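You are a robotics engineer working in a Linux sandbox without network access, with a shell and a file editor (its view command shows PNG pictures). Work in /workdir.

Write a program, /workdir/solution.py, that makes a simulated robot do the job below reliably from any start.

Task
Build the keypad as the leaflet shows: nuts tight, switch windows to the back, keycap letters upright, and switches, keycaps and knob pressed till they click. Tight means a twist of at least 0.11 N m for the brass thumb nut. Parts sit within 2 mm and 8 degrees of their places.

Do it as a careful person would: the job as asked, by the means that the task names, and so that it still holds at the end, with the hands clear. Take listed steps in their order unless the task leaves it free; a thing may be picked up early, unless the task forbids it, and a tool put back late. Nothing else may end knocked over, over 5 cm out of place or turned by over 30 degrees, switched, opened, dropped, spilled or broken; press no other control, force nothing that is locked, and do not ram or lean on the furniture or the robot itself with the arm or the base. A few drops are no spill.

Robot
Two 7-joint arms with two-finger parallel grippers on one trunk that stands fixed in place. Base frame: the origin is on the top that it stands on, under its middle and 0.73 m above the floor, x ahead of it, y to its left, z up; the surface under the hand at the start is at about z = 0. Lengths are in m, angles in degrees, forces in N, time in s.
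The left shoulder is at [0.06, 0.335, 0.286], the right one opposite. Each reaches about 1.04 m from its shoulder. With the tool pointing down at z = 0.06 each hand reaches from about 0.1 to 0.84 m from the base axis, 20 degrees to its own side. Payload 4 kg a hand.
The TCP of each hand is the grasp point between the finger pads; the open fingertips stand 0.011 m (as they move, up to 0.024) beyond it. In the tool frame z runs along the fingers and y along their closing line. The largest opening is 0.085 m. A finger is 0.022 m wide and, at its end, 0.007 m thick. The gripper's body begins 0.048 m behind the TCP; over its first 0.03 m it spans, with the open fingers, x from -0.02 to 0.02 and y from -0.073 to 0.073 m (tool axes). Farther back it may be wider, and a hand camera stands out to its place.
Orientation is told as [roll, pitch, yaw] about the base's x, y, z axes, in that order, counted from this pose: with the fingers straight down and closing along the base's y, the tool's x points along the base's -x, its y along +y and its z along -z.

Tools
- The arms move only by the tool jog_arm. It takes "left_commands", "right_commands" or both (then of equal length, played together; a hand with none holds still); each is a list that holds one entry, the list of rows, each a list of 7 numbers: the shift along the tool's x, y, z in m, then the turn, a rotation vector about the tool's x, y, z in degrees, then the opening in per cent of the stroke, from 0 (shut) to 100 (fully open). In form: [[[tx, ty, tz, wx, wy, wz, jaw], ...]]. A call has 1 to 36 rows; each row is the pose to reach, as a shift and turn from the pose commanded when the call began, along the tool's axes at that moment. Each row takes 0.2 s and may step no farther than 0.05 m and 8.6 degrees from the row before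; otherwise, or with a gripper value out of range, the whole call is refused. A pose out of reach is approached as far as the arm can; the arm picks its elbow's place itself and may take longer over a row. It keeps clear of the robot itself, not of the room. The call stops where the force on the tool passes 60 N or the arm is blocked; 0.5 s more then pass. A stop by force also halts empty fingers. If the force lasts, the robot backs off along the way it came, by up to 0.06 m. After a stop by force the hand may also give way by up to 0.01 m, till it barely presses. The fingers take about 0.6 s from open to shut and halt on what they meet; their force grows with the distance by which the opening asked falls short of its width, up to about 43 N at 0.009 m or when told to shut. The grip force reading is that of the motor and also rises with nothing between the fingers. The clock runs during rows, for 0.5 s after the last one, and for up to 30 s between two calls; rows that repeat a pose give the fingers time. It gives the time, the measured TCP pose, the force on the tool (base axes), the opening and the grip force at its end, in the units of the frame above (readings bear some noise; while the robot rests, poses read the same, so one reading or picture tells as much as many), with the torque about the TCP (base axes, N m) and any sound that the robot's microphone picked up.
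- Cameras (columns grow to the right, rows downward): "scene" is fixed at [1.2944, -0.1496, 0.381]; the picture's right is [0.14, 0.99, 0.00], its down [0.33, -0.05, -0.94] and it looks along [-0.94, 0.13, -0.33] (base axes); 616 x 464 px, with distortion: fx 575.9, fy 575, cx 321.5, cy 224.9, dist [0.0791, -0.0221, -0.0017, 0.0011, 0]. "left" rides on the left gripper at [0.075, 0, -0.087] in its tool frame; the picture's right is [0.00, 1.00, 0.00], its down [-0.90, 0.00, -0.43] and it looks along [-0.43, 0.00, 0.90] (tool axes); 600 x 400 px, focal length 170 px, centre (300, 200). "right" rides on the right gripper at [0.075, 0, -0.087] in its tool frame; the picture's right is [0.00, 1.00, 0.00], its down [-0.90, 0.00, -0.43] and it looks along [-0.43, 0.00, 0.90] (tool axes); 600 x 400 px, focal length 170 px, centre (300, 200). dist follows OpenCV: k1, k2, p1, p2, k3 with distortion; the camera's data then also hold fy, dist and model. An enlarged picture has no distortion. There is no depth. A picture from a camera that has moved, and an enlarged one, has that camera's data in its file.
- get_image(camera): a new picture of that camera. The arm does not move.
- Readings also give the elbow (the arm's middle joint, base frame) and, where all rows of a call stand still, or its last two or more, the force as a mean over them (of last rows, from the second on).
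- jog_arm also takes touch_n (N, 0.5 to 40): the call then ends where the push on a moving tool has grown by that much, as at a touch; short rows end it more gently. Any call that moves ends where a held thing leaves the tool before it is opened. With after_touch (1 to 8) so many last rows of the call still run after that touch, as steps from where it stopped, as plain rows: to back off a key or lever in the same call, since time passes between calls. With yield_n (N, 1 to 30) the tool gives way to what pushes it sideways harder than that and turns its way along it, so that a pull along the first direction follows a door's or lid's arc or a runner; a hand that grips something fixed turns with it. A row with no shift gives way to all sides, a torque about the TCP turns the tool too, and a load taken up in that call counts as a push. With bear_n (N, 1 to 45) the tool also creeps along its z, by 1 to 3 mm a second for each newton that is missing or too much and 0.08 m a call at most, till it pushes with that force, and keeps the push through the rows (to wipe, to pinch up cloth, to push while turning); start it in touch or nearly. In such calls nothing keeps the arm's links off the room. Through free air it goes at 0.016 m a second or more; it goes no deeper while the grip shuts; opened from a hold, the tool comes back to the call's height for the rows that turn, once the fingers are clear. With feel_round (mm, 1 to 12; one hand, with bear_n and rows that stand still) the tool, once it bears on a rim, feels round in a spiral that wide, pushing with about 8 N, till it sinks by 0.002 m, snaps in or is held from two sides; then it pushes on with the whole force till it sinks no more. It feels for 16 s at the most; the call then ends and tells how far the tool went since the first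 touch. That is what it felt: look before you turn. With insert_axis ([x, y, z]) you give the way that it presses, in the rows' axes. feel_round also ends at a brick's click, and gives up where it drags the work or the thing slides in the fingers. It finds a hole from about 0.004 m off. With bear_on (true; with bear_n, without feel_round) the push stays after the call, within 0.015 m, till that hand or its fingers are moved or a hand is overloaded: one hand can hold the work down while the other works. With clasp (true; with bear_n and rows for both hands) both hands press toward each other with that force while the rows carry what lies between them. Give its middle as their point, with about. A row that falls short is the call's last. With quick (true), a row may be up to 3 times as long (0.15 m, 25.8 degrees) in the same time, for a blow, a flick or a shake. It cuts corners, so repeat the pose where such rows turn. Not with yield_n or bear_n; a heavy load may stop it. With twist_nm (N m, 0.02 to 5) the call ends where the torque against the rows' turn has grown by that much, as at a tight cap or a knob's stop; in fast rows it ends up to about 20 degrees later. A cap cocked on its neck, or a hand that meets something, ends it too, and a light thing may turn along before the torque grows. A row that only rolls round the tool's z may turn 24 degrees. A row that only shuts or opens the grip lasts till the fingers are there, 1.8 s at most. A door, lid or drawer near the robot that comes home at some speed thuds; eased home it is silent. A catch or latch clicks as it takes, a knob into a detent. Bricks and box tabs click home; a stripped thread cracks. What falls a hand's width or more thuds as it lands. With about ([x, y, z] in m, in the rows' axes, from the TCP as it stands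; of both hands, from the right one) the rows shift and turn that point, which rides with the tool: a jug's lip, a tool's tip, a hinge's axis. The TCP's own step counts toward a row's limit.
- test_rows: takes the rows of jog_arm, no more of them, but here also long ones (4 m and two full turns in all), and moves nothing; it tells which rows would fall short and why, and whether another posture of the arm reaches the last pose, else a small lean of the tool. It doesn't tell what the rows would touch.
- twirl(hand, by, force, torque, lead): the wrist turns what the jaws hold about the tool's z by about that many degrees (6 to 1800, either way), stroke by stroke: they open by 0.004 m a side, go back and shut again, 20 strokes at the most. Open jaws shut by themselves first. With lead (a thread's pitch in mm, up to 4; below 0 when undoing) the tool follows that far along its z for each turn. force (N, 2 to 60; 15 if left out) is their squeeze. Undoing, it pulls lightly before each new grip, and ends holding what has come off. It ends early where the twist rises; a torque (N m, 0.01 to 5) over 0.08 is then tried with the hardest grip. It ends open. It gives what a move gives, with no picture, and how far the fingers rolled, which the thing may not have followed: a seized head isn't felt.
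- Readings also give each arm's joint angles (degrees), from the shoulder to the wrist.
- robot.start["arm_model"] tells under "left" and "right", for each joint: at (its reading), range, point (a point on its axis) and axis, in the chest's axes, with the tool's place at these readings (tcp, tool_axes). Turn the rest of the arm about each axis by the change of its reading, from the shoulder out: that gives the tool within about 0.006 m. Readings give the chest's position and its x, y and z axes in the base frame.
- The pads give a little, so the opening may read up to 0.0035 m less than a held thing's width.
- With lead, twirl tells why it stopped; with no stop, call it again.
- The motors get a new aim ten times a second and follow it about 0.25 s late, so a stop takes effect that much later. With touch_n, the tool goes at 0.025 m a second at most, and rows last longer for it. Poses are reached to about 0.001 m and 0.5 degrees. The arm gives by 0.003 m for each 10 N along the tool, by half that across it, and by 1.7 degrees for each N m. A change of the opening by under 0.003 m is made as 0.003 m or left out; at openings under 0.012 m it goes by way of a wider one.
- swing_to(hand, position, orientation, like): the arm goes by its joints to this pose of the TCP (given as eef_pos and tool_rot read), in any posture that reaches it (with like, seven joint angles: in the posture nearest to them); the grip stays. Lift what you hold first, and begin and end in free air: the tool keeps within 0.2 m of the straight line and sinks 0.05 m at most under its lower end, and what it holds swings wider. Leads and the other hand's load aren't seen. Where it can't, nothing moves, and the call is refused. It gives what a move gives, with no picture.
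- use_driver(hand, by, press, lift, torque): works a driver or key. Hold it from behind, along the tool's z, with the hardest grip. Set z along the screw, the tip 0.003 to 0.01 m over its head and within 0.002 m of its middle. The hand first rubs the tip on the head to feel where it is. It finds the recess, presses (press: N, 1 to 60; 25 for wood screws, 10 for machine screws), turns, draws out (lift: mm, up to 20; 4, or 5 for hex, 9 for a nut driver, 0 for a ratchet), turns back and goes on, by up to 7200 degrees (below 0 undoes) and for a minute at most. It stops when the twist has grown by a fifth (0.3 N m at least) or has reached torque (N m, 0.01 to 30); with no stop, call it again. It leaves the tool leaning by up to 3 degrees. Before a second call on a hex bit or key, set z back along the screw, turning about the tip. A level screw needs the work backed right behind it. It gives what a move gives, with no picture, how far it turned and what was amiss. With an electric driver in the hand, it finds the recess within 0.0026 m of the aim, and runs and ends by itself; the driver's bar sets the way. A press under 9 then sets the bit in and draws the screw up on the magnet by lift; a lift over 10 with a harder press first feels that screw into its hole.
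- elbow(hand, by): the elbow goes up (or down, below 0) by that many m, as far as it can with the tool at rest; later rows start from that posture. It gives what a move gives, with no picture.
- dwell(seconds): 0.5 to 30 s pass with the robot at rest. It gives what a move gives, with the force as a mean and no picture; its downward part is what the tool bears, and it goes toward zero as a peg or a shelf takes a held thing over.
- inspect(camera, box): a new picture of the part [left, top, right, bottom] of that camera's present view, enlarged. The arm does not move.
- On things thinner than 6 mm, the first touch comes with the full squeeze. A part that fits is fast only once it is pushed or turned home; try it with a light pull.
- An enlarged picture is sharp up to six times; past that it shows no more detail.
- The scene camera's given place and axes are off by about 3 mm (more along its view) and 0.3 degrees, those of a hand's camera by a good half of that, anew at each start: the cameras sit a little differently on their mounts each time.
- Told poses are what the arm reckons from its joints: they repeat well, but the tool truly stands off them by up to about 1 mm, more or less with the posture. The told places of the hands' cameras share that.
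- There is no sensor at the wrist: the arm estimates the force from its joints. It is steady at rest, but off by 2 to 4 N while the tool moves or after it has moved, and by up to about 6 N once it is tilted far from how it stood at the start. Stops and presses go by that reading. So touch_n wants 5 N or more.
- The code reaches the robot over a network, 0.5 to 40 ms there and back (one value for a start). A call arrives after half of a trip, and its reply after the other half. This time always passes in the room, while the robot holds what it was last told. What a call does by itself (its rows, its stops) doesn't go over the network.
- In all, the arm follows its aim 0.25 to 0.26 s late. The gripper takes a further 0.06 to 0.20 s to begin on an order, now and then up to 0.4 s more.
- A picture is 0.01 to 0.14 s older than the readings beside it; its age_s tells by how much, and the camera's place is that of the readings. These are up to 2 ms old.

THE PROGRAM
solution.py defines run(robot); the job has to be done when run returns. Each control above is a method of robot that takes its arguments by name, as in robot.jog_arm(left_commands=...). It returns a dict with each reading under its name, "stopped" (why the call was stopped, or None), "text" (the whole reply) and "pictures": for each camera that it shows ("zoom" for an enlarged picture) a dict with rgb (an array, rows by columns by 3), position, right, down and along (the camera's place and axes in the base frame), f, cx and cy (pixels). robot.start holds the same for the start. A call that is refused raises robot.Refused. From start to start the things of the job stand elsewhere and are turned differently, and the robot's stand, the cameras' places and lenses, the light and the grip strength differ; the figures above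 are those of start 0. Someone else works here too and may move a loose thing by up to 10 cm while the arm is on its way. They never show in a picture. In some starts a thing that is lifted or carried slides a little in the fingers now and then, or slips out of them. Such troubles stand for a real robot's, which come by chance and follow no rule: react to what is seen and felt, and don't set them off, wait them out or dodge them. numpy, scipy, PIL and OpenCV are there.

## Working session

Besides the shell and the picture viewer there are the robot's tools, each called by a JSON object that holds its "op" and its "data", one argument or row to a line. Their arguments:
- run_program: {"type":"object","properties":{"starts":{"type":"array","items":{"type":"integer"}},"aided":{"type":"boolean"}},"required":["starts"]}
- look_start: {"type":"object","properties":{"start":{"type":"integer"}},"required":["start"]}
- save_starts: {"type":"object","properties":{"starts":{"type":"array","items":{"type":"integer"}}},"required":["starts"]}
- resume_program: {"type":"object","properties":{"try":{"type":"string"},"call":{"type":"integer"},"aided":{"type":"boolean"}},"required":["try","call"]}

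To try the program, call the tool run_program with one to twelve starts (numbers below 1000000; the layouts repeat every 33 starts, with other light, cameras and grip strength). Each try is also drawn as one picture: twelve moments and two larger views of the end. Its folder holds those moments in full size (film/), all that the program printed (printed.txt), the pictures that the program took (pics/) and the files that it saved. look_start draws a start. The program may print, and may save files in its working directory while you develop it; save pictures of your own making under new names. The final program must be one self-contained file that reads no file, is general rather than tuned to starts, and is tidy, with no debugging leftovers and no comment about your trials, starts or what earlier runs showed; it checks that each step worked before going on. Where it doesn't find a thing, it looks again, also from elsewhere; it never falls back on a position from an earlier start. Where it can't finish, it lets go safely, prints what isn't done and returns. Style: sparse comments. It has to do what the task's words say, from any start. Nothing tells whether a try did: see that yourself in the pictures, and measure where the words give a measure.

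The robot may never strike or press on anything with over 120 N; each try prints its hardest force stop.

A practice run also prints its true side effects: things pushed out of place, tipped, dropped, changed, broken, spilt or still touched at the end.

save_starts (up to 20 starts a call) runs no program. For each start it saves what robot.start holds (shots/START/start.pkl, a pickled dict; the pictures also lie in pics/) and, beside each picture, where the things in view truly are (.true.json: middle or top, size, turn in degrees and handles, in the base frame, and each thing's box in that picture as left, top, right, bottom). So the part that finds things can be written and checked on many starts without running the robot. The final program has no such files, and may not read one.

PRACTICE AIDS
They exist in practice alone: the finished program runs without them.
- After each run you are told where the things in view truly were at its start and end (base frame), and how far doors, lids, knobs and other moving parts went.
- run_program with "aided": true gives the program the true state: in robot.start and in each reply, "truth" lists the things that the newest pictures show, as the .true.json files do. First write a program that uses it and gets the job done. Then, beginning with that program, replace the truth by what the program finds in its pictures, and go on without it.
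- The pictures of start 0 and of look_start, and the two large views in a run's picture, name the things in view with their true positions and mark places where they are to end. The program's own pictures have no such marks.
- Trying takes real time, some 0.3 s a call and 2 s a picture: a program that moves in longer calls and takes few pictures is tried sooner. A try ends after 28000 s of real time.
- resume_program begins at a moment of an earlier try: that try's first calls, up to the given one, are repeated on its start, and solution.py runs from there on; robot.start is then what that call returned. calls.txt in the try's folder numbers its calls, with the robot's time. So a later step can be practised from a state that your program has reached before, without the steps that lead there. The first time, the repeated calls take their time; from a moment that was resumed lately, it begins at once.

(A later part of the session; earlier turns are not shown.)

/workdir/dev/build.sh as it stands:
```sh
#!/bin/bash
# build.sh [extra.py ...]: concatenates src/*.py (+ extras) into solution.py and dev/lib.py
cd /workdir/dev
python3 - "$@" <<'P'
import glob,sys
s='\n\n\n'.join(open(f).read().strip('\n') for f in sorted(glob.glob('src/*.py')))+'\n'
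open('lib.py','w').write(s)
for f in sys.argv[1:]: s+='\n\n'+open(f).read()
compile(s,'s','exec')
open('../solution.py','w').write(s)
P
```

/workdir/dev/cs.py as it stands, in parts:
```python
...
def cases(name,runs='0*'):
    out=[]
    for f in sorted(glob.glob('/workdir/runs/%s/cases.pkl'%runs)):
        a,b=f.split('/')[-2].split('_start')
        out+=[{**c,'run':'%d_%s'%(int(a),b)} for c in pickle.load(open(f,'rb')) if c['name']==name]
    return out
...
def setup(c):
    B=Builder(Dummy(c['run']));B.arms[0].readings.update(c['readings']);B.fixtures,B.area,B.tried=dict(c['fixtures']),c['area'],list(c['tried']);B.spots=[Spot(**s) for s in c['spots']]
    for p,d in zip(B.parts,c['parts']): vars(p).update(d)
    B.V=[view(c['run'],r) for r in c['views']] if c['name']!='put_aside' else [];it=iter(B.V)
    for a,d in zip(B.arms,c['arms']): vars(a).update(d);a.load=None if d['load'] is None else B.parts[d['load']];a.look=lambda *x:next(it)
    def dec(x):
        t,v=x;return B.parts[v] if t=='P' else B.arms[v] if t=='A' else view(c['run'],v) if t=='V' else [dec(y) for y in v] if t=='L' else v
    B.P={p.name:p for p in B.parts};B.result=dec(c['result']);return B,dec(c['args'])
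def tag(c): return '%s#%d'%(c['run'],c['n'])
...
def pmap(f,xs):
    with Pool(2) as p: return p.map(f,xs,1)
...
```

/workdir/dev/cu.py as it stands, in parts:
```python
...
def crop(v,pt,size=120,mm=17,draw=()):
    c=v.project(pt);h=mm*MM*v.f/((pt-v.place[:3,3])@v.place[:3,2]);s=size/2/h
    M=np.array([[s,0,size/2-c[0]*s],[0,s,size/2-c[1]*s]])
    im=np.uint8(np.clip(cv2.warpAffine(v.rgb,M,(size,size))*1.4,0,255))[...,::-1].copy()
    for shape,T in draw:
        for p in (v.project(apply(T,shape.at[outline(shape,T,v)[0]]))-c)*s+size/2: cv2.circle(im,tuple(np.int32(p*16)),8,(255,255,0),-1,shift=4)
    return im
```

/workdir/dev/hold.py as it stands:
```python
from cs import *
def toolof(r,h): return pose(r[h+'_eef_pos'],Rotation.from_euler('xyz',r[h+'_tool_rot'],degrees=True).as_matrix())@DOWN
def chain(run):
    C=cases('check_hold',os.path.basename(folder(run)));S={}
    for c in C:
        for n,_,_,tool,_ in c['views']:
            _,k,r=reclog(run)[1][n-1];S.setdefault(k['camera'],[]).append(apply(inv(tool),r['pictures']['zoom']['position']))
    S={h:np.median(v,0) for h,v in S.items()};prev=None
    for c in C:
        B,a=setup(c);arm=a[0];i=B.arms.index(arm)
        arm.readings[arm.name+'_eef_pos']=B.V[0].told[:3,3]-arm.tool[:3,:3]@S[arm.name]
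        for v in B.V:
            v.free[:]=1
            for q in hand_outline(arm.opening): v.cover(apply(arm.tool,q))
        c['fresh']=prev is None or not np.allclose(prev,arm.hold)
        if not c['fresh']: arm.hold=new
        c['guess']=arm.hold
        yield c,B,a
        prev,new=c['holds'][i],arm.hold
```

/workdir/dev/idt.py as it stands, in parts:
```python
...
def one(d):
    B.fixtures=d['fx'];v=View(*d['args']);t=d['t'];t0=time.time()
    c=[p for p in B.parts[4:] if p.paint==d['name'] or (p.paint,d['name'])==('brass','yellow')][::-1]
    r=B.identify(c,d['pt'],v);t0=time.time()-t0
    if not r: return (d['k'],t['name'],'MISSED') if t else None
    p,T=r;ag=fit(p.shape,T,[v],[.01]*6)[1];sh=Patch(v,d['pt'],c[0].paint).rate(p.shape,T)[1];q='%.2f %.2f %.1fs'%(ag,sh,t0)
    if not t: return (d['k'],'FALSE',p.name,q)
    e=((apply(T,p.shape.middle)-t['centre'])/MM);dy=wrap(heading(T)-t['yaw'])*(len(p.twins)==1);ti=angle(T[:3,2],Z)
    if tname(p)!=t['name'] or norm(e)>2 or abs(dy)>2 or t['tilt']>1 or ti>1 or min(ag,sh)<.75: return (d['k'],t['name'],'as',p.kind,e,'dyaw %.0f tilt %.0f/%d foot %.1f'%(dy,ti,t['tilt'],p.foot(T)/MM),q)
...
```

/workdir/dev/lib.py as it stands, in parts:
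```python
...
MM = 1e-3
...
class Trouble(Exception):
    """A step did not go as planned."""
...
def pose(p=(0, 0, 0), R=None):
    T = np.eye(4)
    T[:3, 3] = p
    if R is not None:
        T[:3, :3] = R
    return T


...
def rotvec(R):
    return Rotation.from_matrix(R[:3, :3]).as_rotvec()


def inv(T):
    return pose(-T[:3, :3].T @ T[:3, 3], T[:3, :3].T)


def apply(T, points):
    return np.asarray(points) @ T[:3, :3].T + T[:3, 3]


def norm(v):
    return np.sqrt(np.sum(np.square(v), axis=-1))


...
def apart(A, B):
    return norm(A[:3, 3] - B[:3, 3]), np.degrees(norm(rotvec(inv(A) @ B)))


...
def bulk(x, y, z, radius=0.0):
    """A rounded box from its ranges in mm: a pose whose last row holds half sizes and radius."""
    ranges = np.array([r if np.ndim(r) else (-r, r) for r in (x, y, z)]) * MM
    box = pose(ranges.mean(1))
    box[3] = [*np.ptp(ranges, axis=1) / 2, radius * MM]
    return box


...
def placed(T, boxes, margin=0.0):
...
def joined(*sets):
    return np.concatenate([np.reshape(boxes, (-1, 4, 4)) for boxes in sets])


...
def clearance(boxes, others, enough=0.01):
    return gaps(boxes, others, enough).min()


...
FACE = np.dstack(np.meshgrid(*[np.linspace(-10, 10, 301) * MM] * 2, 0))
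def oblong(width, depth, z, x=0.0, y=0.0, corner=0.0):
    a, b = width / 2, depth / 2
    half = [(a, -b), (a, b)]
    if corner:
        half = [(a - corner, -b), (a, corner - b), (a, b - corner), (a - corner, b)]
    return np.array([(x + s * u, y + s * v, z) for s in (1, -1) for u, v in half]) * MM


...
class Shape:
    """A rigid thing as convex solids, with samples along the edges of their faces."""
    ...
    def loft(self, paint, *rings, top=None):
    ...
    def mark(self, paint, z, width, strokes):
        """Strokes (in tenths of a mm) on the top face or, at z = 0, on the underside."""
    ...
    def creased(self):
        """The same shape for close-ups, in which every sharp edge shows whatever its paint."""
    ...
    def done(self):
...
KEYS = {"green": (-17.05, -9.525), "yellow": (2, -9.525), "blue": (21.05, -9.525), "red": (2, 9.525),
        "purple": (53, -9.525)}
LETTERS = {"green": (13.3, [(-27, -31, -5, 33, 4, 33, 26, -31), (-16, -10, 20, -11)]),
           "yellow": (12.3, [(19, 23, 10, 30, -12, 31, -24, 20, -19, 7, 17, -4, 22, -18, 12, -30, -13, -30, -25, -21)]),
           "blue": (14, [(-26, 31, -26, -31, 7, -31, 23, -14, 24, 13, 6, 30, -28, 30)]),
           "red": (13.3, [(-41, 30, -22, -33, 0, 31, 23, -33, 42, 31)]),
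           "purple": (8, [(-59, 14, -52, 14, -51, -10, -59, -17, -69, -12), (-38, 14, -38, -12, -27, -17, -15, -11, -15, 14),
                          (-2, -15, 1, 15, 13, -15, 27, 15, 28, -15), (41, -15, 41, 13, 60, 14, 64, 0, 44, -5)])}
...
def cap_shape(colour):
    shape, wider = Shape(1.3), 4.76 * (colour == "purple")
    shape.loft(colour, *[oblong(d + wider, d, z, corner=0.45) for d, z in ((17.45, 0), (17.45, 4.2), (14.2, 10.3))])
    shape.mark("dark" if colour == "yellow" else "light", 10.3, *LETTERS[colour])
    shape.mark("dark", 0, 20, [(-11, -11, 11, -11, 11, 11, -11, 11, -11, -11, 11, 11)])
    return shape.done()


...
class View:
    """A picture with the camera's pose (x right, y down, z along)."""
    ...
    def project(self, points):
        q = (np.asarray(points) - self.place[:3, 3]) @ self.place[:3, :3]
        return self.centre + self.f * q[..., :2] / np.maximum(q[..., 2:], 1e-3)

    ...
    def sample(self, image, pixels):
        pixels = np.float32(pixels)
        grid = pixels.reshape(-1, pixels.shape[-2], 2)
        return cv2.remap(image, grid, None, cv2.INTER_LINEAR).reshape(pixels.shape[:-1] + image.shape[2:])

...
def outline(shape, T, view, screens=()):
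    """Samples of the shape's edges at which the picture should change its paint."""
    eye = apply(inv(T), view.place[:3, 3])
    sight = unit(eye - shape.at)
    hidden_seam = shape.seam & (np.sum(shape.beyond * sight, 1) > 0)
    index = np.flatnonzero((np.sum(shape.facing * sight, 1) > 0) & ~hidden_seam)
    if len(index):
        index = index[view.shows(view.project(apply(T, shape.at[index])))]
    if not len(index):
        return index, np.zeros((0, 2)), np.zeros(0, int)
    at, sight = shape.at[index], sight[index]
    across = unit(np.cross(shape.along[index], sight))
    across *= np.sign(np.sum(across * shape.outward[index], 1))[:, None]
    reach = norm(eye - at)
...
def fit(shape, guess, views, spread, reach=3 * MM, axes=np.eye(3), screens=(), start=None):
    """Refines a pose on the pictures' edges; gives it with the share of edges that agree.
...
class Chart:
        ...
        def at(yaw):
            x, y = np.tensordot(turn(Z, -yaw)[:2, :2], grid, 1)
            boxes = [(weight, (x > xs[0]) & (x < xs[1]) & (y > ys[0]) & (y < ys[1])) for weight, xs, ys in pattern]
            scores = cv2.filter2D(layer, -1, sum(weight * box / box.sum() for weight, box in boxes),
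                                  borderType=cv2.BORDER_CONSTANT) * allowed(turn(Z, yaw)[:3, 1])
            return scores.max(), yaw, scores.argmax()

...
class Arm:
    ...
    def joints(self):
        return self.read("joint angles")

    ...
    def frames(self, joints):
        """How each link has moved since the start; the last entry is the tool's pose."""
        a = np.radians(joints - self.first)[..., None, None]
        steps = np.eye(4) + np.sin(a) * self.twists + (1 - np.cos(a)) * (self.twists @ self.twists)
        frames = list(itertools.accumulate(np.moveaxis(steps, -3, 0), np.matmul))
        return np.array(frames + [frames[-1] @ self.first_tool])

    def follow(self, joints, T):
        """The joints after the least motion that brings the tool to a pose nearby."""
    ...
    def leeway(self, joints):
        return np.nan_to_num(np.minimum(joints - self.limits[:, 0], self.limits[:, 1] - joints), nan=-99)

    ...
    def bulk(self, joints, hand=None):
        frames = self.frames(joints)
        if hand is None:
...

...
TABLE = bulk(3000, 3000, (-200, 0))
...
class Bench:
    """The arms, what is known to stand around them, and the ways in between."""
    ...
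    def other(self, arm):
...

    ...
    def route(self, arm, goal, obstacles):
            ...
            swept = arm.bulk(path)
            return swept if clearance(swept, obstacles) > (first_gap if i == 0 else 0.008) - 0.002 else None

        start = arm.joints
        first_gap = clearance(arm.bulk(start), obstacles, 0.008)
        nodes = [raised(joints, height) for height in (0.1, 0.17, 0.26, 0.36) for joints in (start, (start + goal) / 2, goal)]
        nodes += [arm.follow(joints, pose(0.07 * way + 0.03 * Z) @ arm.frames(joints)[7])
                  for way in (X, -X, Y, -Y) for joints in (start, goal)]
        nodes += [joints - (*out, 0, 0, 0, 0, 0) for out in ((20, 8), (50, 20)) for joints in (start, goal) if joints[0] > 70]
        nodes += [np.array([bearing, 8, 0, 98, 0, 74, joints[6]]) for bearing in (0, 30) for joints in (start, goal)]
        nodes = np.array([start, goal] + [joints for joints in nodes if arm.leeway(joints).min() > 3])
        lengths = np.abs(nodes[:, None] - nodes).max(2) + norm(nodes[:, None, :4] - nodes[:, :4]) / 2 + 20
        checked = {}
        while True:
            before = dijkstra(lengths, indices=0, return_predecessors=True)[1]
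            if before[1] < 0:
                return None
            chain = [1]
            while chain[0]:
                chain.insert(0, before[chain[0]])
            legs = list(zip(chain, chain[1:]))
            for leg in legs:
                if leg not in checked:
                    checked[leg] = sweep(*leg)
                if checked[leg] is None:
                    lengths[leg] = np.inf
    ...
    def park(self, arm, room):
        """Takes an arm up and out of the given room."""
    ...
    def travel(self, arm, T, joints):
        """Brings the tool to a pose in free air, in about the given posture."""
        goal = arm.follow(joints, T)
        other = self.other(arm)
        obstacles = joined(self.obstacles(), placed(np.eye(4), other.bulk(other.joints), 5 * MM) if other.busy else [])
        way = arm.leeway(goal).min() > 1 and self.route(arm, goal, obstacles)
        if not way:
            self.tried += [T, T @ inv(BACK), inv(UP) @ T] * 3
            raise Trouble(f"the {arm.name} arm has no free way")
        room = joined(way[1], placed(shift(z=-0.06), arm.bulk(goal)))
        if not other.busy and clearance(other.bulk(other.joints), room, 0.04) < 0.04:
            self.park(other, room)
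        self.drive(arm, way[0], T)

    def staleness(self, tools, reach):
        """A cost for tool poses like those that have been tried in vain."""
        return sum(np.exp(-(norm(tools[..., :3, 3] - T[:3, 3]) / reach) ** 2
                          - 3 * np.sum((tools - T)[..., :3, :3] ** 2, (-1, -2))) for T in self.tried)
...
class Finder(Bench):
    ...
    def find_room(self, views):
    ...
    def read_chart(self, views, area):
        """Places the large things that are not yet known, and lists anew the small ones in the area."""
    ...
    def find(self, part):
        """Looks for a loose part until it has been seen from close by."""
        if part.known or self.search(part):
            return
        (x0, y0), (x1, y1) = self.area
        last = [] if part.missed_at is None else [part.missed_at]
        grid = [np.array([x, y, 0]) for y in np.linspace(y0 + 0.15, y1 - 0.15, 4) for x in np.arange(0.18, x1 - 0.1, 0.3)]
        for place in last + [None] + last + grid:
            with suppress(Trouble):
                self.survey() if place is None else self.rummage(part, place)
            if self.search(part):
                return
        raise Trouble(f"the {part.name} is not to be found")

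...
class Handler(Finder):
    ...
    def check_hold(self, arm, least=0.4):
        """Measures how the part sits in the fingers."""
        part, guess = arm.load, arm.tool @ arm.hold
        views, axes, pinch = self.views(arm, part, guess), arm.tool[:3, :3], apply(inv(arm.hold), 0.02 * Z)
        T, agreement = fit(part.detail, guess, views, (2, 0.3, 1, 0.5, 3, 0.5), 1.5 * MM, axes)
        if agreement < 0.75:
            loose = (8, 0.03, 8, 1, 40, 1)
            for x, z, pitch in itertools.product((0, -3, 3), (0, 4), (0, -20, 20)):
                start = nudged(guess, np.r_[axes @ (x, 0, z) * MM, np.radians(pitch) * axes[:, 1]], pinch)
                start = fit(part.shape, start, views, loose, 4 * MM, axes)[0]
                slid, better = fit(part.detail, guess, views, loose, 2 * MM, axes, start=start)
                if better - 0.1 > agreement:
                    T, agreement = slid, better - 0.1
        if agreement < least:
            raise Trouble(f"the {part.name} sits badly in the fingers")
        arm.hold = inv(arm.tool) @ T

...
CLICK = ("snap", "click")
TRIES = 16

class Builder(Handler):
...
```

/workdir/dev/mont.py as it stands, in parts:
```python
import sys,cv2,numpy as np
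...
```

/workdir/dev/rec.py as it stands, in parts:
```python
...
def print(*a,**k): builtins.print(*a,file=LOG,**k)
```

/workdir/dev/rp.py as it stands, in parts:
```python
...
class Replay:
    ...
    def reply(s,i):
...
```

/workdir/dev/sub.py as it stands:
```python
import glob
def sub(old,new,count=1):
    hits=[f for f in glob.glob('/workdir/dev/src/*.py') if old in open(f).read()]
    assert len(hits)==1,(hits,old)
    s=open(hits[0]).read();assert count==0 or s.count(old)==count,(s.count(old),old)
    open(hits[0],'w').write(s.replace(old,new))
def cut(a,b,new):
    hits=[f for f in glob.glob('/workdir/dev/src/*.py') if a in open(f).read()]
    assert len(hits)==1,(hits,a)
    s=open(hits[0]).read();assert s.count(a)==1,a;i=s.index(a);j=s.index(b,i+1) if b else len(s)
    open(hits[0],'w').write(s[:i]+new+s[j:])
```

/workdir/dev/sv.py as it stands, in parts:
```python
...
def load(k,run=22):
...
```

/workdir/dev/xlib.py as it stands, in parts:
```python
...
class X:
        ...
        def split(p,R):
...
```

```bash
cd /workdir/dev && cat > /tmp/t1.py <<'E'
from cs import *
D=pickle.load(open('/tmp/caps.pkl','rb'))
def cap(colour,rings,L=LETTERS):
    shape, wider = Shape(1.3), 4.76 * (colour == "purple")
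    shape.loft(colour, *[oblong(d + wider, d, z, corner=0.45) for d, z in rings])
    shape.mark("dark" if colour == "yellow" else "light", rings[-1][1], *L[colour])
    return shape.done().creased()
def ev(P,L=LETTERS,faces=None):
    S={c:cap(c,P,L) for c in KEYS};R=[]
    for t,col,tool,hold,v in D:
        sh=S[col];g=tool@hold
        T,ag=fit(sh,g,[v],(2,.3,1,.5,3,.5),1.5*MM,tool[:3,:3]);d=inv(tool)@T
        R.append((ag,*(d[:3,3]-hold[:3,3])/MM,np.degrees(rotvec(d@inv(hold)))[1]))
        if faces is not None:
            f=v.sample(v.rgb.min(2) if col!='yellow' else -v.rgb.max(2),v.project(apply(T,FACE+P[-1][1]*MM*Z)));lo,hi=np.percentile(f[85:-85,60:-60],(30,96));faces.setdefault(col,[]).append(np.clip((f-lo)/(hi-lo),0,1))
    return P,np.mean(R,0),np.std(R,0),np.min(R,0)[0]
A=((17.45,0),(17.45,4.2),(13.3,10.5));F={};print(*ev(A,faces=F))
L={};ims=[]
for col,(w,strokes) in LETTERS.items():
    f=np.median(F[col],0);m=np.zeros_like(f);e=25 if col=='purple' else 65;m[80:-80,e:-e]=1;f=f*m
    cuts=np.cumsum([len(s) for s in strokes])[:-1];x=np.r_[w,np.concatenate(strokes)].astype(float)
    def ink(x): return cv2.GaussianBlur(np.float32(cv2.polylines(np.zeros(FACE.shape[:2],np.uint8),[np.int32(np.reshape(s,(-1,2))*24+2400) for s in np.split(x[1:],cuts)],False,1,round(x[0]*1.5),shift=4)),(0,0),2)
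    cost=lambda x:((ink(x)-f)**2).sum();x[0]=round(x[0]);b=cost(x)
    for it in range(12):
        for i in range(len(x)):
            for s in (1,-1,2,-2):
                y=x.copy();y[i]+=s
                if cost(y)<b: x,b=y,cost(y)
    L[col]=(int(x[0]),[tuple(map(int,s)) for s in np.split(x[1:],cuts)]);print(col,L[col]);ims.append(np.dstack([f,ink(x),f])[::-1]*255)
cv2.imwrite('/tmp/m.png',np.hstack(ims))
for P in (A,((17.45,0),(17.45,4.2),(13.1,10.5)),((17.45,0),(17.45,4.2),(14.2,9.9),(13,10.5)),((17.45,0),(17.45,4.2),(14.2,9.9),(13.3,10.5))): print(*ev(P,L))
E
OMP_NUM_THREADS=1 python3 - < /tmp/t1.py
```

```text
((17.45, 0), (17.45, 4.2), (13.3, 10.5)) [ 0.83 -0.05  0.03  0.03 -0.03] [0.07 0.23 0.11 0.26 0.85] 0.6617647058823529
green (12, [(-28, -31, -5, 33, 4, 33, 26, -31), (-11, -10, 19, -10)])
yellow (12, [(19, 23, 10, 30, -13, 31, -24, 21, -20, 7, 19, -4, 23, -21, 12, -30, -13, -31, -25, -20)])
blue (12, [(-26, 32, -26, -31, 6, -30, 24, -15, 24, 15, 7, 31, -29, 31)])
red (12, [(-42, 29, -22, -37, 0, 30, 23, -35, 42, 30)])
purple (7, [(-61, 15, -52, 15, -51, -10, -59, -16, -70, -11), (-38, 16, -38, -12, -26, -16, -16, -11, -15, 15), (-2, -14, 0, 16, 14, -12, 26, 16, 29, -14), (42, -14, 42, 15, 62, 13, 62, 0, 41, -4)])
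((17.45, 0), (17.45, 4.2), (13.3, 10.5)) [ 0.83 -0.06  0.04  0.04 -0.07] [0.06 0.23 0.11 0.24 0.88] 0.6861313868613139
((17.45, 0), (17.45, 4.2), (13.1, 10.5)) [ 0.86  0.03  0.05 -0.21 -0.59] [0.07 0.21 0.11 0.28 0.75] 0.6451612903225806
((17.45, 0), (17.45, 4.2), (14.2, 9.9), (13, 10.5)) [ 0.95  0.05  0.04 -0.1   0.3 ] [0.07 0.2  0.11 0.23 0.48] 0.782608695652174
((17.45, 0), (17.45, 4.2), (14.2, 9.9), (13.3, 10.5)) [ 0.85 -0.06  0.04  0.04 -0.  ] [0.07 0.21 0.11 0.23 0.72] 0.6917293233082706[ WARN:0@3.463] global loadsave.cpp:1063 imwrite_ Unsupported depth image for selected encoder is fallbacked to CV_8U.
```

View /tmp/m.png

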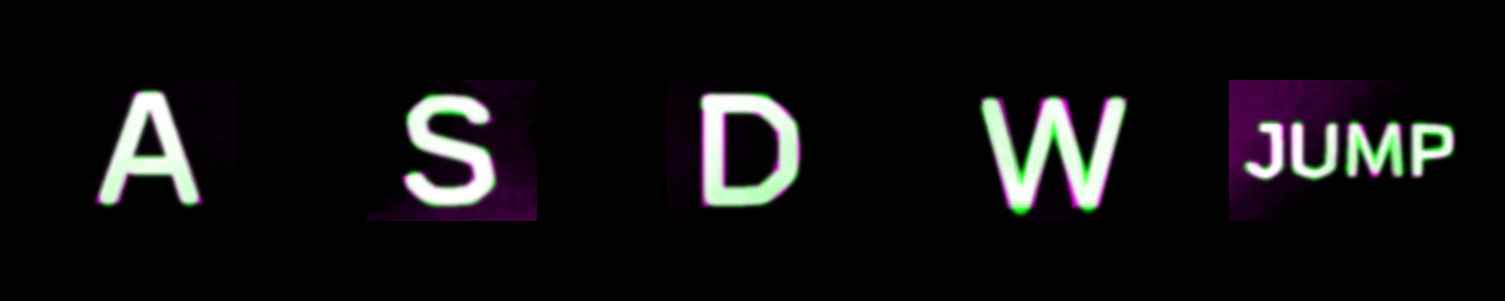

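```bash
cd /workdir/dev && python3 - <<'E'
from sub import *
sub('''    shape.loft(colour, *[oblong(d + wider, d, z, corner=0.45) for d, z in ((17.45, 0), (17.45, 4.2), (14.2, 10.3))])
    shape.mark("dark" if colour == "yellow" else "light", 10.3, *LETTERS[colour])''','''    shape.loft(colour, *[oblong(d + wider, d, z, corner=0.45) for d, z in ((17.45, 0), (17.45, 4.2), (14.2, 9.9), (13, 10.5))])
    shape.mark("dark" if colour == "yellow" else "light", 10.5, *LETTERS[colour])''')
sub('''(np.sum(shape.facing * sight, 1) > 0) & ~hidden_seam''','''(np.sum(shape.facing * sight, 1) > 0.3 * shape.hole) & ~hidden_seam''')
sub('''                if better - 0.1 > agreement:
                    T, agreement = slid, better - 0.1
''','''                better -= 0.1 + apart(guess, slid)[1] / 300
                if better > agreement:
                    T, agreement = slid, better
''')
E
bash build.sh; cat > /tmp/t1.py <<'E'
from hold import *
def f(run):
    out=[]
    for c,B,a in chain(run):
        arm=a[0];p=arm.load;g=arm.tool@arm.hold
        T,ag=fit(p.detail, g, B.V, (2, 0.3, 1, 0.5, 3, 0.5), 1.5 * MM, arm.tool[:3,:3])
        try: B.check_hold(*a)
        except Trouble: pass
        N=arm.tool@arm.hold;m=p.shape.middle
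        d=(apply(arm.hold,m)-apply(c['guess'],m))/MM;r=np.degrees(rotvec(arm.hold@inv(c['guess'])))
        ag2=fit(p.detail,N,B.V,[.01]*6)[1];im=None
        if ag<.75 or norm(d)>1.5:
            im=np.hstack([crop(B.V[0],apply(g,m),250,16,[(p.detail,X)]) for X in (T,N)]);cv2.putText(im,tag(c),(2,14),0,.45,(0,0,255))
        out.append((tag(c),p.name,c['fresh'],ag,ag2,d,r,im))
    return out
O=sum(pmap(f,['30_%d'%k for k in (36,37,41,42,43,46,50,62)]),[])
for o in O:
    if o[-1] is not None: print(*o[:3],'%.2f %.2f'%o[3:5],np.round(o[5],1),'%.0f'%o[6][1])
for kind in ('nut','switch','keycap','knob'):
    for fr in (1,0):
        D=np.array([[*o[5],o[6][1],o[3]] for o in O if o[1].endswith(kind) and o[2]==fr]);print(kind,fr,len(D),np.median(D,0),np.percentile(np.abs(D),80,0))
ims=[o[-1] for o in O if o[-1] is not None and o[1] not in('base','board','plate')]
ims+=[ims[0]*0]*(-len(ims)%3)
cv2.imwrite('/tmp/m.png',np.vstack([np.hstack(ims[i:i+3]) for i in range(0,len(ims),3)]))
E
OMP_NUM_THREADS=1 python3 - < /tmp/t1.py
```

```text
30_36#61 base True 0.68 0.88 [-0.8  0.  -0.4] 0
30_41#265 right nut True 0.70 0.70 [-0.3  0.3  0. ] -1
30_41#270 right nut False 0.69 0.69 [0.  0.1 0.1] -0
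30_41#362 green switch True 0.70 0.70 [ 0.1 -0.   0.2] -1
30_41#365 green switch False 0.69 0.69 [ 0.3 -0.  -0. ] -2
30_50#275 right nut True 0.70 1.00 [-1.7 -0.   3. ] -0
30_50#504 yellow switch True 0.60 0.88 [ 2.   0.  -0.7] -1
30_62#534 blue switch False 0.57 0.87 [-1.  -0.   3.9] -0
30_62#779 green keycap True 0.40 0.82 [ 3.8 -0.   3.6] -5
30_62#781 green keycap False 0.73 0.78 [-0.2 -0.1 -0.1] 0
30_62#793 green keycap True 0.72 0.72 [-0.5  0.   0.3] -2
30_62#796 green keycap False 0.62 0.62 [0.  0.2 0.1] -0
nut 1 17 [-0.27  0.06  0.04 -1.37  0.9 ] [0.47 0.22 0.24 1.75 0.97]
nut 0 17 [-0.05  0.01  0.01 -0.18  0.96] [0.23 0.16 0.27 0.49 1.  ]
switch 1 74 [-0.1   0.03  0.18 -0.28  0.9 ] [0.41 0.15 0.4  1.02 0.94]
switch 0 72 [-0.08  0.02  0.15 -0.08  0.9 ] [0.33 0.21 0.32 0.77 0.94]
keycap 1 55 [ 0.01 -0.   -0.09  0.19  0.94] [0.27 0.15 0.32 0.96 0.98]
keycap 0 54 [ 0.08 -0.01  0.01  0.09  0.93] [0.36 0.12 0.26 0.35 0.97]
knob 1 9 [-0.    0.12  0.12  0.13  0.91] [0.21 0.2  0.42 1.09 0.96]
knob 0 12 [-0.1   0.01  0.1  -0.19  0.94] [0.3  0.16 0.42 0.69 0.95]
```

View /tmp/m.png

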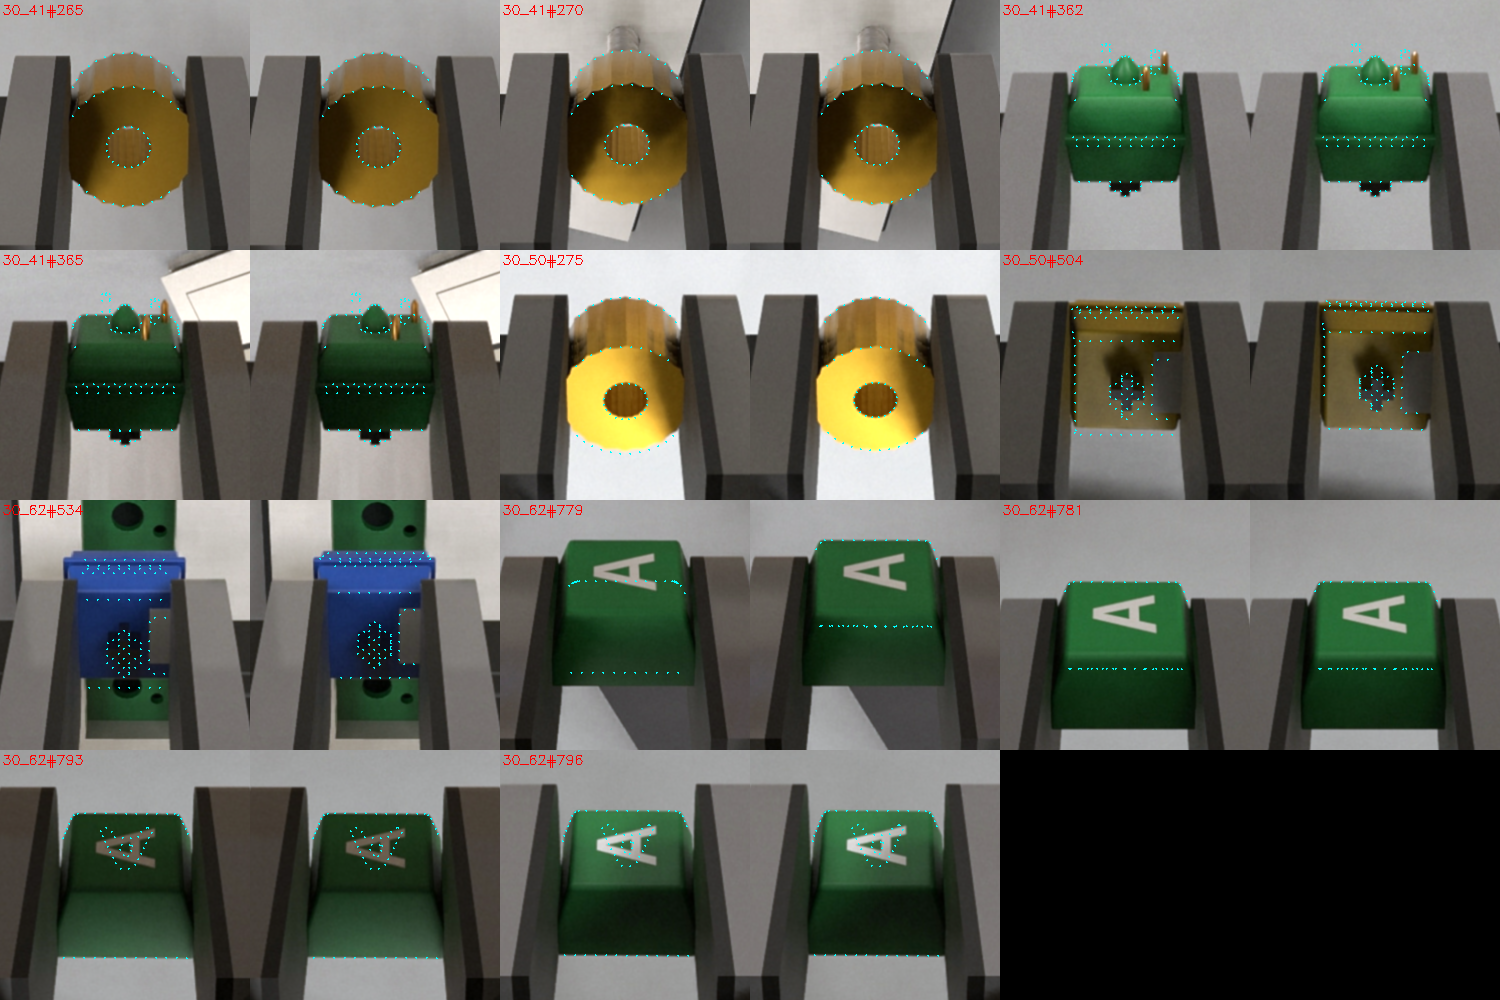

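```bash
cd /workdir/dev && OMP_NUM_THREADS=1 python3 - '030*' identify review sight_keypad < reg.py | grep -v "30_50#[34]"; cat > /tmp/t1.py <<'E'
from cs import *
def names(B,arm):
    o=B.other(arm)
    return {**B.fixtures,'table':TABLE,**{p.name:placed(p.at,p.bulk) for p in B.parts if p.at is not None},'spots':joined([],*[placed(pose(s.point),bulk(6,6,6,7)) for s in B.spots if s.strength>.4]),'other':o.bulk(o.joints)}
def near(B,arm,q): return {k:round(clearance(arm.bulk(q),v,.02)*1e3,1) for k,v in names(B,arm).items() if len(v) and clearance(arm.bulk(q),v,.02)<.02}
for n in ('travel','park','put_aside'):
  for c in cases(n):
    B,a=setup(c);arm=a[0];print(tag(c),n,B.result,arm.load and arm.load.name,'busy',B.other(arm).busy,np.round(arm.joints),near(B,arm,arm.joints))
    if n=='travel':
        g=arm.follow(a[2],a[1]);print('     goal',np.round(g),np.round(a[1][:3,3],2),'lee %.0f'%arm.leeway(g).min(),near(B,arm,g))
E
OMP_NUM_THREADS=1 python3 - < /tmp/t1.py | sed 's/np.float64//g'
```

```text
identify 181
   30_41#535 identify None blue keycap blue keycap [0.4 3.3]
   30_42#482 identify None purple keycap purple keycap [  0.2 180. ]
   30_42#617 identify None purple keycap purple keycap [  0. 180.]
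   30_42#635 identify None purple keycap purple keycap [0.7 4.1]
   30_43#147 identify None left nut left nut [3. 0.]
   30_46#585 identify None blue keycap blue keycap [ 0.2 90. ]
   30_46#604 identify None blue keycap blue keycap [  0.1 179.9]
   30_62#758 identify None green keycap green keycap [ 1.2 89.8]
   30_62#787 identify None green keycap green keycap [ 1.  89.4]
review 207
   30_41#252 review right nut [ 3.2 15.8]
   30_41#261 review right nut [ 2.9 13.8]
   30_41#537 review blue keycap [1.2 2.4]
   30_41#584 review purple keycap [1.3 3.4]
   30_50#271 review right nut [1.8 3.4]
   30_62#753 review green keycap old the green keycap is not where it should be new ok
   30_62#762 review green keycap old the green keycap is not where it should be new ok
   30_62#772 review green keycap [ 3.7 25.6]
sight_keypad 339
   30_37#315 sight_keypad None [ 0.8 -0. ]
   30_46#77 sight_keypad board old the keypad is not where it was new ok
30_36#246 travel the left arm has no free way None busy True [ 26. -20.   1. 100.   0.  50.  89.] {}
     goal [ 69.  26.  -0. 119.   0.  35.  63.] [ 0.19 -0.01  0.1 ] lee 26 {}
30_37#354 travel the left arm has no free way yellow switch busy False [ 52.  38.   1. 120. -37.  50. -23.] {}
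     goal [  9.  51.  -0. 127.  83. -56.  -3.] [0.4  0.02 0.07] lee 18 {}
30_37#397 travel the left arm has no free way yellow switch busy False [58. 58. -1. 60. 14. 82. 28.] {}
     goal [ 14.  58.  -0. 124.  75. -66.   2.] [ 0.4  -0.04  0.07] lee 21 {}
30_37#397 travel the left arm has no free way yellow switch busy False [58. 58. -1. 60. 14. 82. 28.] {}
     goal [ 16.  59.   0. 115.  97. -67.  -7.] [ 0.34 -0.04  0.07] lee 30 {}
30_37#489 travel the left arm has no free way red switch busy False [51. 55. -0. 68.  8. 80. 17.] {}
     goal [  5.  58.   0. 126.  84. -66.   4.] [0.4  0.02 0.06] lee 19 {}
30_37#489 travel the left arm has no free way red switch busy False [51. 55. -0. 68.  8. 80. 17.] {}
     goal [ 15.  58.  -0. 124.  74. -66.   2.] [ 0.4  -0.04  0.06] lee 21 {}
30_37#489 travel the left arm has no free way red switch busy False [51. 55. -0. 68.  8. 80. 17.] {}
     goal [ -5.  58.   0. 126.  94. -66.   4.] [0.4  0.08 0.06] lee 19 {}
30_37#489 travel the left arm has no free way red switch busy False [51. 55. -0. 68.  8. 80. 17.] {}
     goal [ 16.  59.   0. 115.  97. -67.  -7.] [ 0.34 -0.04  0.06] lee 30 {}
30_37#489 travel the left arm has no free way red switch busy False [51. 55. -0. 68.  8. 80. 17.] {}
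     goal [ 23.  60.  22. 118.  98. -85.  -1.] [0.34 0.02 0.06] lee 27 {}
30_42#608 travel the left arm has no free way purple keycap busy False [72. 43. -2. 90.  9. 56. 31.] {}
     goal [  8.  57.   0. 123. 102. -65.   1.] [0.31 0.02 0.07] lee 22 {}
30_42#608 travel the left arm has no free way purple keycap busy False [72. 43. -2. 90.  9. 56. 31.] {}
     goal [  5.  58.  -0. 131.  81. -66.  10.] [0.36 0.02 0.07] lee 14 {}
30_42#608 travel the left arm has no free way purple keycap busy False [72. 43. -2. 90.  9. 56. 31.] {}
     goal [-17.  58.   0. 129. 103. -63.   7.] [0.36 0.14 0.07] lee 16 {}
30_46#180 travel the plate is not where it should be plate busy False [  3.  28.  -2. 118.   2.  34.  74.] {}
     goal [ 51.  24.  -0. 128.  -0.  28.  73.] [0.26 0.08 0.08] lee 17 {'other': (-91.7)}
30_46#580 travel the blue keycap is not where it should be blue keycap busy False [ 25.  43. -31.  99.  29.  46. 129.] {}
     goal [ 58.  22.  -1. 126.   6.  33.  63.] [0.24 0.06 0.1 ] lee 19 {}
30_46#664 travel the purple keycap is not where it should be purple keycap busy False [78. 47. -1. 81.  1. 52. 35.] {'robot': (11.0)}
     goal [ 63.  23.  -1. 124.   5.  34.  60.] [0.22 0.04 0.1 ] lee 21 {}
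30_50#69 travel the board is not where it should be board busy False [ 76.  76.  -0.  15.  -9.  89. -85.] {}
     goal [ 42.  41. -34. 103.  38.  37. 148.] [0.28 0.12 0.09] lee 27 {}
30_50#676 travel the yellow keycap is not where it should be yellow keycap busy False [ 42.  45.  -1.  86.   0.  50. 127.] {}
     goal [ 41.  26.   0. 118.  -1.  38. -11.] [0.32 0.09 0.1 ] lee 27 {}
30_50#778 travel the right arm has no free way None busy False [-89.  24.   0. 123.  -0.  33.  59.] {}
     goal [ 78.  57. -50.  79.  54.  70.  54.] [-0.01  0.22  0.08] lee 47 {'robot': (18.6), 'other': (-55.1)}
30_62#555 travel the red switch is not where it should be red switch busy False [ 26.  34.  -3. 107.   3.  39.  89.] {}
     goal [ 29.  55.  -0.  58.  -0.  67. -11.] [0.61 0.02 0.09] lee 50 {}
30_62#567 travel the red switch is not where it should be red switch busy False [ 12.  39.   3. 107. -42.  41. -60.] {}
     goal [-23.  73. -41.  87. -12.  70. 131.] [0.41 0.12 0.07] lee 44 {}
30_62#743 travel the green keycap is not where it should be green keycap busy False [ 36.  29.  -0. 122.   1.  30.  14.] {}
     goal [ 36.  57.  -0.  53.   3.  69. 125.] [0.6  0.05 0.1 ] lee 48 {}
30_62#883 travel the right arm can't make way None busy False [  79.   45.    1.   59.   -0.   77. -108.] {'other': (8.9)}
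     goal [  54.   39.   -0.   76.   -0.   45. -114.] [ 0.44 -0.2   0.19] lee 61 {}
30_62#883 park the right arm can't make way None busy False [ 15.   0.   3.  85.   0.  60. -64.] {'other': (8.9)}
30_37#354 put_aside the left arm has no free way yellow switch busy False [ 52.  38.   1. 120. -37.  50. -23.] {}
30_37#397 put_aside the left arm has no free way yellow switch busy False [58. 58. -1. 60. 14. 82. 28.] {}
30_37#397 put_aside the left arm has no free way yellow switch busy False [58. 58. -1. 60. 14. 82. 28.] {}
30_37#489 put_aside the left arm has no free way red switch busy False [51. 55. -0. 68.  8. 80. 17.] {}
30_37#489 put_aside the left arm has no free way red switch busy False [51. 55. -0. 68.  8. 80. 17.] {}
30_37#489 put_aside the left arm has no free way red switch busy False [51. 55. -0. 68.  8. 80. 17.] {}
30_37#489 put_aside the left arm has no free way red switch busy False [51. 55. -0. 68.  8. 80. 17.] {}
30_37#489 put_aside the left arm has no free way red switch busy False [51. 55. -0. 68.  8. 80. 17.] {}
30_42#608 put_aside the left arm has no free way purple keycap busy False [72. 43. -2. 90.  9. 56. 31.] {}
30_42#608 put_aside the left arm has no free way purple keycap busy False [72. 43. -2. 90.  9. 56. 31.] {}
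30_42#608 put_aside the left arm has no free way purple keycap busy False [72. 43. -2. 90.  9. 56. 31.] {}
30_62#567 put_aside the red switch is not where it should be red switch busy False [ 12.  39.   3. 107. -42.  41. -60.] {}
```

```bash
cd /workdir/dev && python3 - <<'E'
from sub import *
sub('''        nodes = np.array([start, goal] + [joints''','''        nodes += [joints - (0, lift, 0, 0, 0, 0, 0) for lift in (15, 40) for joints in np.linspace(start, goal, 5)]
        nodes = np.array([start, goal] + [joints''')
E
bash build.sh; cat > /tmp/t1.py <<'E'
from cs import *
import time
for n in ('travel',):
  for c in cases(n):
    B,a=setup(c);arm=a[0]
    if 'should be' in B.result: continue
    B.drive=lambda arm,w,T=None:print('   ',arm.name,np.round(w).astype(int).tolist());t=time.time()
    try: print(tag(c));B.travel(*a)
    except Trouble as e: print('   ',e,'%.1f'%(time.time()-t))
E
OMP_NUM_THREADS=1 python3 - < /tmp/t1.py; python3 rp.py 30_62 875 884
```

```text
30_36#246
    left [[58, -26, 0, 114, 0, 39, 70], [69, -14, 0, 119, 0, 35, 63], [69, 26, 0, 119, 0, 35, 63]]
30_37#354
    left [[30, 4, 1, 124, 23, -3, -13], [17, 46, -4, 124, 77, -51, -11], [9, 51, 0, 127, 83, -56, -3]]
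30_37#397
    left [[47, 18, -1, 76, 29, 45, 21], [25, 18, 0, 108, 60, -29, 9], [14, 53, 0, 126, 77, -65, -2], [14, 58, 0, 124, 75, -66, 2]]
30_37#397
    the left arm has no free way 0.7
30_37#489
    the left arm has no free way 1.0
30_37#489
    left [[30, 8, 0, 98, 0, 74, 2], [24, 18, 0, 110, 58, -30, 6], [14, 53, 0, 126, 76, -65, -2], [15, 58, 0, 124, 74, -66, 2]]
30_37#489
    the left arm has no free way 0.9
30_37#489
    the left arm has no free way 0.8
30_37#489
    the left arm has no free way 0.9
30_42#608
    left [[40, 10, -1, 106, 56, -5, 16], [16, 53, -4, 121, 95, -62, -7], [8, 57, 0, 123, 102, -65, 1]]
30_42#608
    left [[39, 11, -1, 110, 45, -5, 20], [4, 39, -1, 134, 89, -64, -8], [5, 58, 0, 131, 81, -66, 10]]
30_42#608
    left [[50, 7, -2, 99, 33, 26, 25], [-17, 18, 0, 129, 103, -63, 7], [-17, 58, 0, 129, 103, -63, 7]]
30_50#778
    the right arm has no free way 1.0
30_62#883
    the right arm can't make way 0.1
875 939_zoom.png l | 876 940_zoom.png l | 877 swing l 1641.8 [ 1.  8.  1. 98. -0. 74.  2.] -> [421.  329.1 306.2] F [1.5, 0.0, -0.2] T -0.01 w84.8
878 swing r 1646.1 [ 34.  52.   0.  36.  -0.  92. -64.] -> [594.9  30.2 246.8] F [-0.2, 0.4, -1.4] T 0.14 w85.1
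879 944_zoom.png r | 880 swing r 1649.8 [ 15.  -0.   3.  85.   0.  60. -64.] -> [ 539.2 -226.6  480.7] F [-1.1, -0.3, -1.2] T 0.03 w85.1
881 swing l 1656.2 [  79.   41.    0.   54.   -0.   84. -108.] -> [ 177.8 -248.4  260.1] F [0.6, 0.3, 0.6] T 0.07 w84.8
882 swing l 1657.5 [  79.   45.    1.   59.   -0.   77. -108.] -> [ 180.3 -260.2  199.2] F [1.5, -0.7, 1.8] T -0.07 w84.8
883 948_zoom.png l | 884 swing l 1659.5 [  79.   41.    1.   55.   -0.   84. -108.] -> [ 178.5 -247.6  260.5] F [1.2, -0.1, -0.5] T -0.05 w84.8
```

```bash
cd /workdir/dev && python3 - <<'E'
from sub import *
sub('''            self.park(other, room)
        self.drive''','''            try:
                self.park(other, room)
            except Trouble:
                self.park(arm, other.bulk(other.joints))
                raise
        self.drive''')
E
bash build.sh; cat > /tmp/t1.py <<'E'
from cs import *
import time,inspect,textwrap
def names(B,arm):
    return {**B.fixtures,'table':TABLE,**{p.name:placed(p.at,p.bulk) for p in B.parts if p.at is not None}}
src=textwrap.dedent(inspect.getsource(Bench.route)).replace("            if before[1] < 0:","XX").replace("        if before[1] < 0:\n","        if before[1] < 0:\n            self.dbg=nodes,checked,lengths\n")
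g=dict(vars(lib));exec(src,g);Bench.route=g['route']
for c in cases('travel'):
    B,a=setup(c);arm=a[0]
    if 'should be' in B.result: continue
    B.drive=lambda arm,w,T=None:0;B.dbg=None
    try: B.travel(*a)
    except Trouble as e:
        print(tag(c),e)
        if not B.dbg: continue
        nodes,ch,L=B.dbg
        for lift in (40,):
          for q in np.linspace(nodes[0],nodes[1],5)-(0,lift,0,0,0,0,0):
            print('   ',np.round(q),np.round(arm.frames(q)[7,:3,3],2),{k:round(float(clearance(arm.bulk(q),v,.02))*1e3) for k,v in names(B,arm).items() if len(v) and clearance(arm.bulk(q),v,.02)<.02})
E
OMP_NUM_THREADS=1 python3 - < /tmp/t1.py
```

```text
30_37#397 the left arm has no free way
    [58. 18. -1. 60. 14. 82. 28.] [ 0.4  -0.1   0.46] {}
    [47. 18. -1. 74. 35. 45. 19.] [ 0.59 -0.08  0.48] {}
    [37. 19. -1. 88. 56.  8. 10.] [ 0.66 -0.08  0.49] {'wall': -5}
    [ 26.  19.  -0. 101.  76. -30.   2.] [ 0.58 -0.09  0.42] {}
    [ 16.  19.   0. 115.  97. -67.  -7.] [ 0.39 -0.06  0.36] {}
30_37#489 the left arm has no free way
    [51. 15. -0. 68.  8. 80. 17.] [ 0.42 -0.04  0.44] {}
    [39. 16. -0. 83. 27. 43. 14.] [0.6  0.01 0.42] {}
    [28. 17. -0. 97. 46.  7. 11.] [0.67 0.04 0.42] {'wall': -20}
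    [ 16.  18.  -0. 111.  65. -30.   8.] [0.62 0.02 0.37] {}
    [  5.  18.   0. 126.  84. -66.   4.] [0.45 0.02 0.35] {}
30_37#489 the left arm has no free way
    [51. 15. -0. 68.  8. 80. 17.] [ 0.42 -0.04  0.44] {}
    [37. 16. -0. 83. 30. 43. 14.] [0.62 0.04 0.43] {}
    [23. 17.  0. 97. 51.  7. 11.] [0.7  0.1  0.42] {'wall': -47}
    [  9.  18.   0. 111.  72. -29.   8.] [0.64 0.1  0.36] {'wall': 10}
    [ -5.  18.   0. 126.  94. -66.   4.] [0.46 0.09 0.32] {}
30_37#489 the left arm has no free way
    [51. 15. -0. 68.  8. 80. 17.] [ 0.42 -0.04  0.44] {}
    [42. 16. -0. 80. 30. 43. 11.] [ 0.6  -0.01  0.45] {}
    [33. 17.  0. 92. 53.  7.  5.] [ 0.66 -0.03  0.47] {'wall': -12}
    [ 24.  18.   0. 103.  75. -30.  -1.] [ 0.59 -0.07  0.42] {}
    [ 16.  19.   0. 115.  97. -67.  -7.] [ 0.39 -0.06  0.36] {}
30_37#489 the left arm has no free way
    [51. 15. -0. 68.  8. 80. 17.] [ 0.42 -0.04  0.44] {}
    [44. 16.  5. 81. 31. 38. 13.] [ 0.63 -0.    0.46] {}
    [37. 18. 11. 93. 53. -3.  8.] [ 0.69 -0.01  0.47] {'wall': -38}
    [ 30.  19.  16. 106.  76. -44.   4.] [ 0.6  -0.03  0.41] {}
    [ 23.  20.  22. 118.  98. -85.  -1.] [ 0.39 -0.    0.36] {}
30_50#778 the right arm has no free way
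    [-89. -16.   0. 123.  -0.  33.  59.] [ 0.07 -0.71  0.36] {}
    [-47.  -8. -12. 112.  14.  42.  58.] [ 0.38 -0.61  0.37] {}
    [ -5.   1. -25. 101.  27.  51.  56.] [ 0.52 -0.28  0.39] {}
    [ 36.   9. -37.  90.  41.  61.  55.] [0.38 0.08 0.42] {}
    [ 78.  17. -50.  79.  54.  70.  54.] [-0.01  0.23  0.47] {'robot': -33}
30_62#883 the right arm can't make way
```

```bash
cd /workdir/dev && python3 - <<'E'
from sub import *
sub('''        nodes += [joints - (0, lift, 0, 0, 0, 0, 0) for lift in (15, 40) for joints in np.linspace(start, goal, 5)]
''','')
sub('''        nodes += [joints - (*out, 0, 0, 0, 0, 0) for out in ((20, 8), (50, 20)) for joints in (start, goal) if joints[0] > 70]
''','''        nodes += [joints + (-out, -lift, 0, fold, 0, 0, 0) for joints in np.linspace(start, goal, 5)
                  for out, lift, fold in ((20, 8, 0), (50, 20, 0), (0, 15, 0), (0, 40, 0), (0, 45, 25))]
''')
sub('''        raise Trouble(f"the {part.name} is not to be found")''','''        part.tries += 4
        raise Trouble(f"the {part.name} is not to be found")''')
sub("TRIES = 16","TRIES = 20")
E
bash build.sh; cat > /tmp/t1.py <<'E'
from cs import *
import time
for n in ('travel',):
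  for c in cases(n):
    B,a=setup(c);arm=a[0]
    if 'should be' in B.result: continue
    B.drive=lambda arm,w,T=None:print(tag(c),arm.name,len(w),'%.1f'%(time.time()-t));t=time.time()
    try: B.travel(*a)
    except Trouble as e: print(tag(c),e,'%.1f'%(time.time()-t))
E
OMP_NUM_THREADS=1 python3 - < /tmp/t1.py; cat sv.py | head -40; ls ../runs/030_start46/pics | head -3
```

```text
30_36#246 left 3 0.8
30_37#354 left 3 0.1
30_37#397 left 3 0.7
30_37#397 left 3 0.5
30_37#489 left 3 0.8
30_37#489 left 3 1.0
30_37#489 left 3 0.8
30_37#489 left 3 0.6
30_37#489 left 3 0.3
30_42#608 left 2 0.1
30_42#608 left 2 0.1
30_42#608 left 3 0.3
30_50#778 the right arm has no free way 1.2
30_62#883 left 2 0.2
30_62#883 the right arm can't make way 0.2
from rp import *
from lib import *
from mont import mont
S=[0,3,4,7,8,15,17,23,25,27,28,29]
def load(k,run=22):
    R=Replay(f'{run}_{k}');B=Bench(R);T={};raw=[]
    for i,(n,kw,r) in enumerate(R.log):
        for t in r.get('truth',[]): T[t['name'],tuple(t['centre'])]=t
        B.arms[0].readings.update(r)
        if n=='inspect':
            a=B.arms[kw['camera']=='right'];raw.append((a,R.reply(i)['pictures']['zoom'],a.tool,a.opening,kw['box']))
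    V=[]
    for a in B.arms:
        mine=[x for x in raw if x[0] is a]
        _,p,tool,op,_=mine[-1];view=View(p,np.eye(4),np.ones(3))
        pads,ag=fit(pads_shape(.0851),tool,[view],(4,4,4,.2,.2,.2),5*MM);a.mount=inv(view.told)@tool@inv(pads)@view.place;a.ag=ag
        g=np.stack(np.meshgrid(np.linspace(.12,.42,60),np.linspace(-.14,.14,60),[0]),-1)[:,:,0];c=[]
        for _,p,tool,op,_ in mine[:2]:
            v=View(p,a.mount,np.ones(3),tool,op);px=v.project(g);c.append(v.sample(v.rgb,px)[v.shows(px)])
        a.white=np.median(np.vstack(c),0)/128
        V+=[View(p,a.mount,a.white,tool,op) for _,p,tool,op,_ in mine[:8]]
    return B,V,list(T.values())
if __name__=='__main__':
    ims=[]
    for k in S[:6]:
        B,V,T=load(k);print(k,[(a.white*128,a.ag,a.mount[:3,3]/MM) for a in B.arms],len(T))
        g=np.stack(np.meshgrid(np.arange(1.05,-.1,-.002),np.arange(.75,-.75,-.002),[.008],indexing='ij'),-1)[:,:,0]
        O=[]
        for v in V:
            px=v.project(g);o=v.sample(v.rgb,px);o[~v.shows(px)]=np.nan;O.append(o)
        O=np.sort(O,0);n=(~np.isnan(O)).sum(0);M=np.take_along_axis(O,(np.maximum(n-1,0)//2)[None],0)[0]
        ims.append(np.uint8(np.clip(np.nan_to_num(M)*1.2,0,255))[...,::-1])
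    mont(ims,cols=3,size=600,labels=[str(k) for k in S])
000_left.json
000_left.png
000_right.json
```

```bash
cd /workdir/dev && cat > mem.py <<'E'
from rp import *
import resource,time
import lib
from lib import *
rss=lambda:resource.getrusage(0).ru_maxrss//1024
R=Replay(sys.argv[1]);print('base',rss())
B=Builder(R);V=[];print('kit',rss())
for i,(n,kw,r) in enumerate(R.log[:50]):
    if n!='inspect': B.arms[0].readings.update(r);continue
    a=B.arms[kw['camera']=='right']
    if kw['box'][2]-kw['box'][0]==300: V.append(View(R.reply(i)['pictures']['zoom'],np.eye(4),np.ones(3),a.tool,a.opening))
print('views',len(V),rss());t=time.process_time()
B.find_room(V);print('room',rss(),time.process_time()-t)
B.read_chart(V,B.area);print('chart',rss(),time.process_time()-t,len(B.spots),B.area.ravel(),[np.round(p.at[:2,3],4) for p in B.parts[:3]],round(sum(s.strength for s in B.spots),3))
E
OMP_NUM_THREADS=1 python3 - 30_46 < mem.py
```

```text
base 94
kit 123
views 20 264
room 391 0.9472939790000001Traceback (most recent call last):
  File "<stdin>", line 14, in <module>
TypeError: 'NoneType' object is not subscriptable
```

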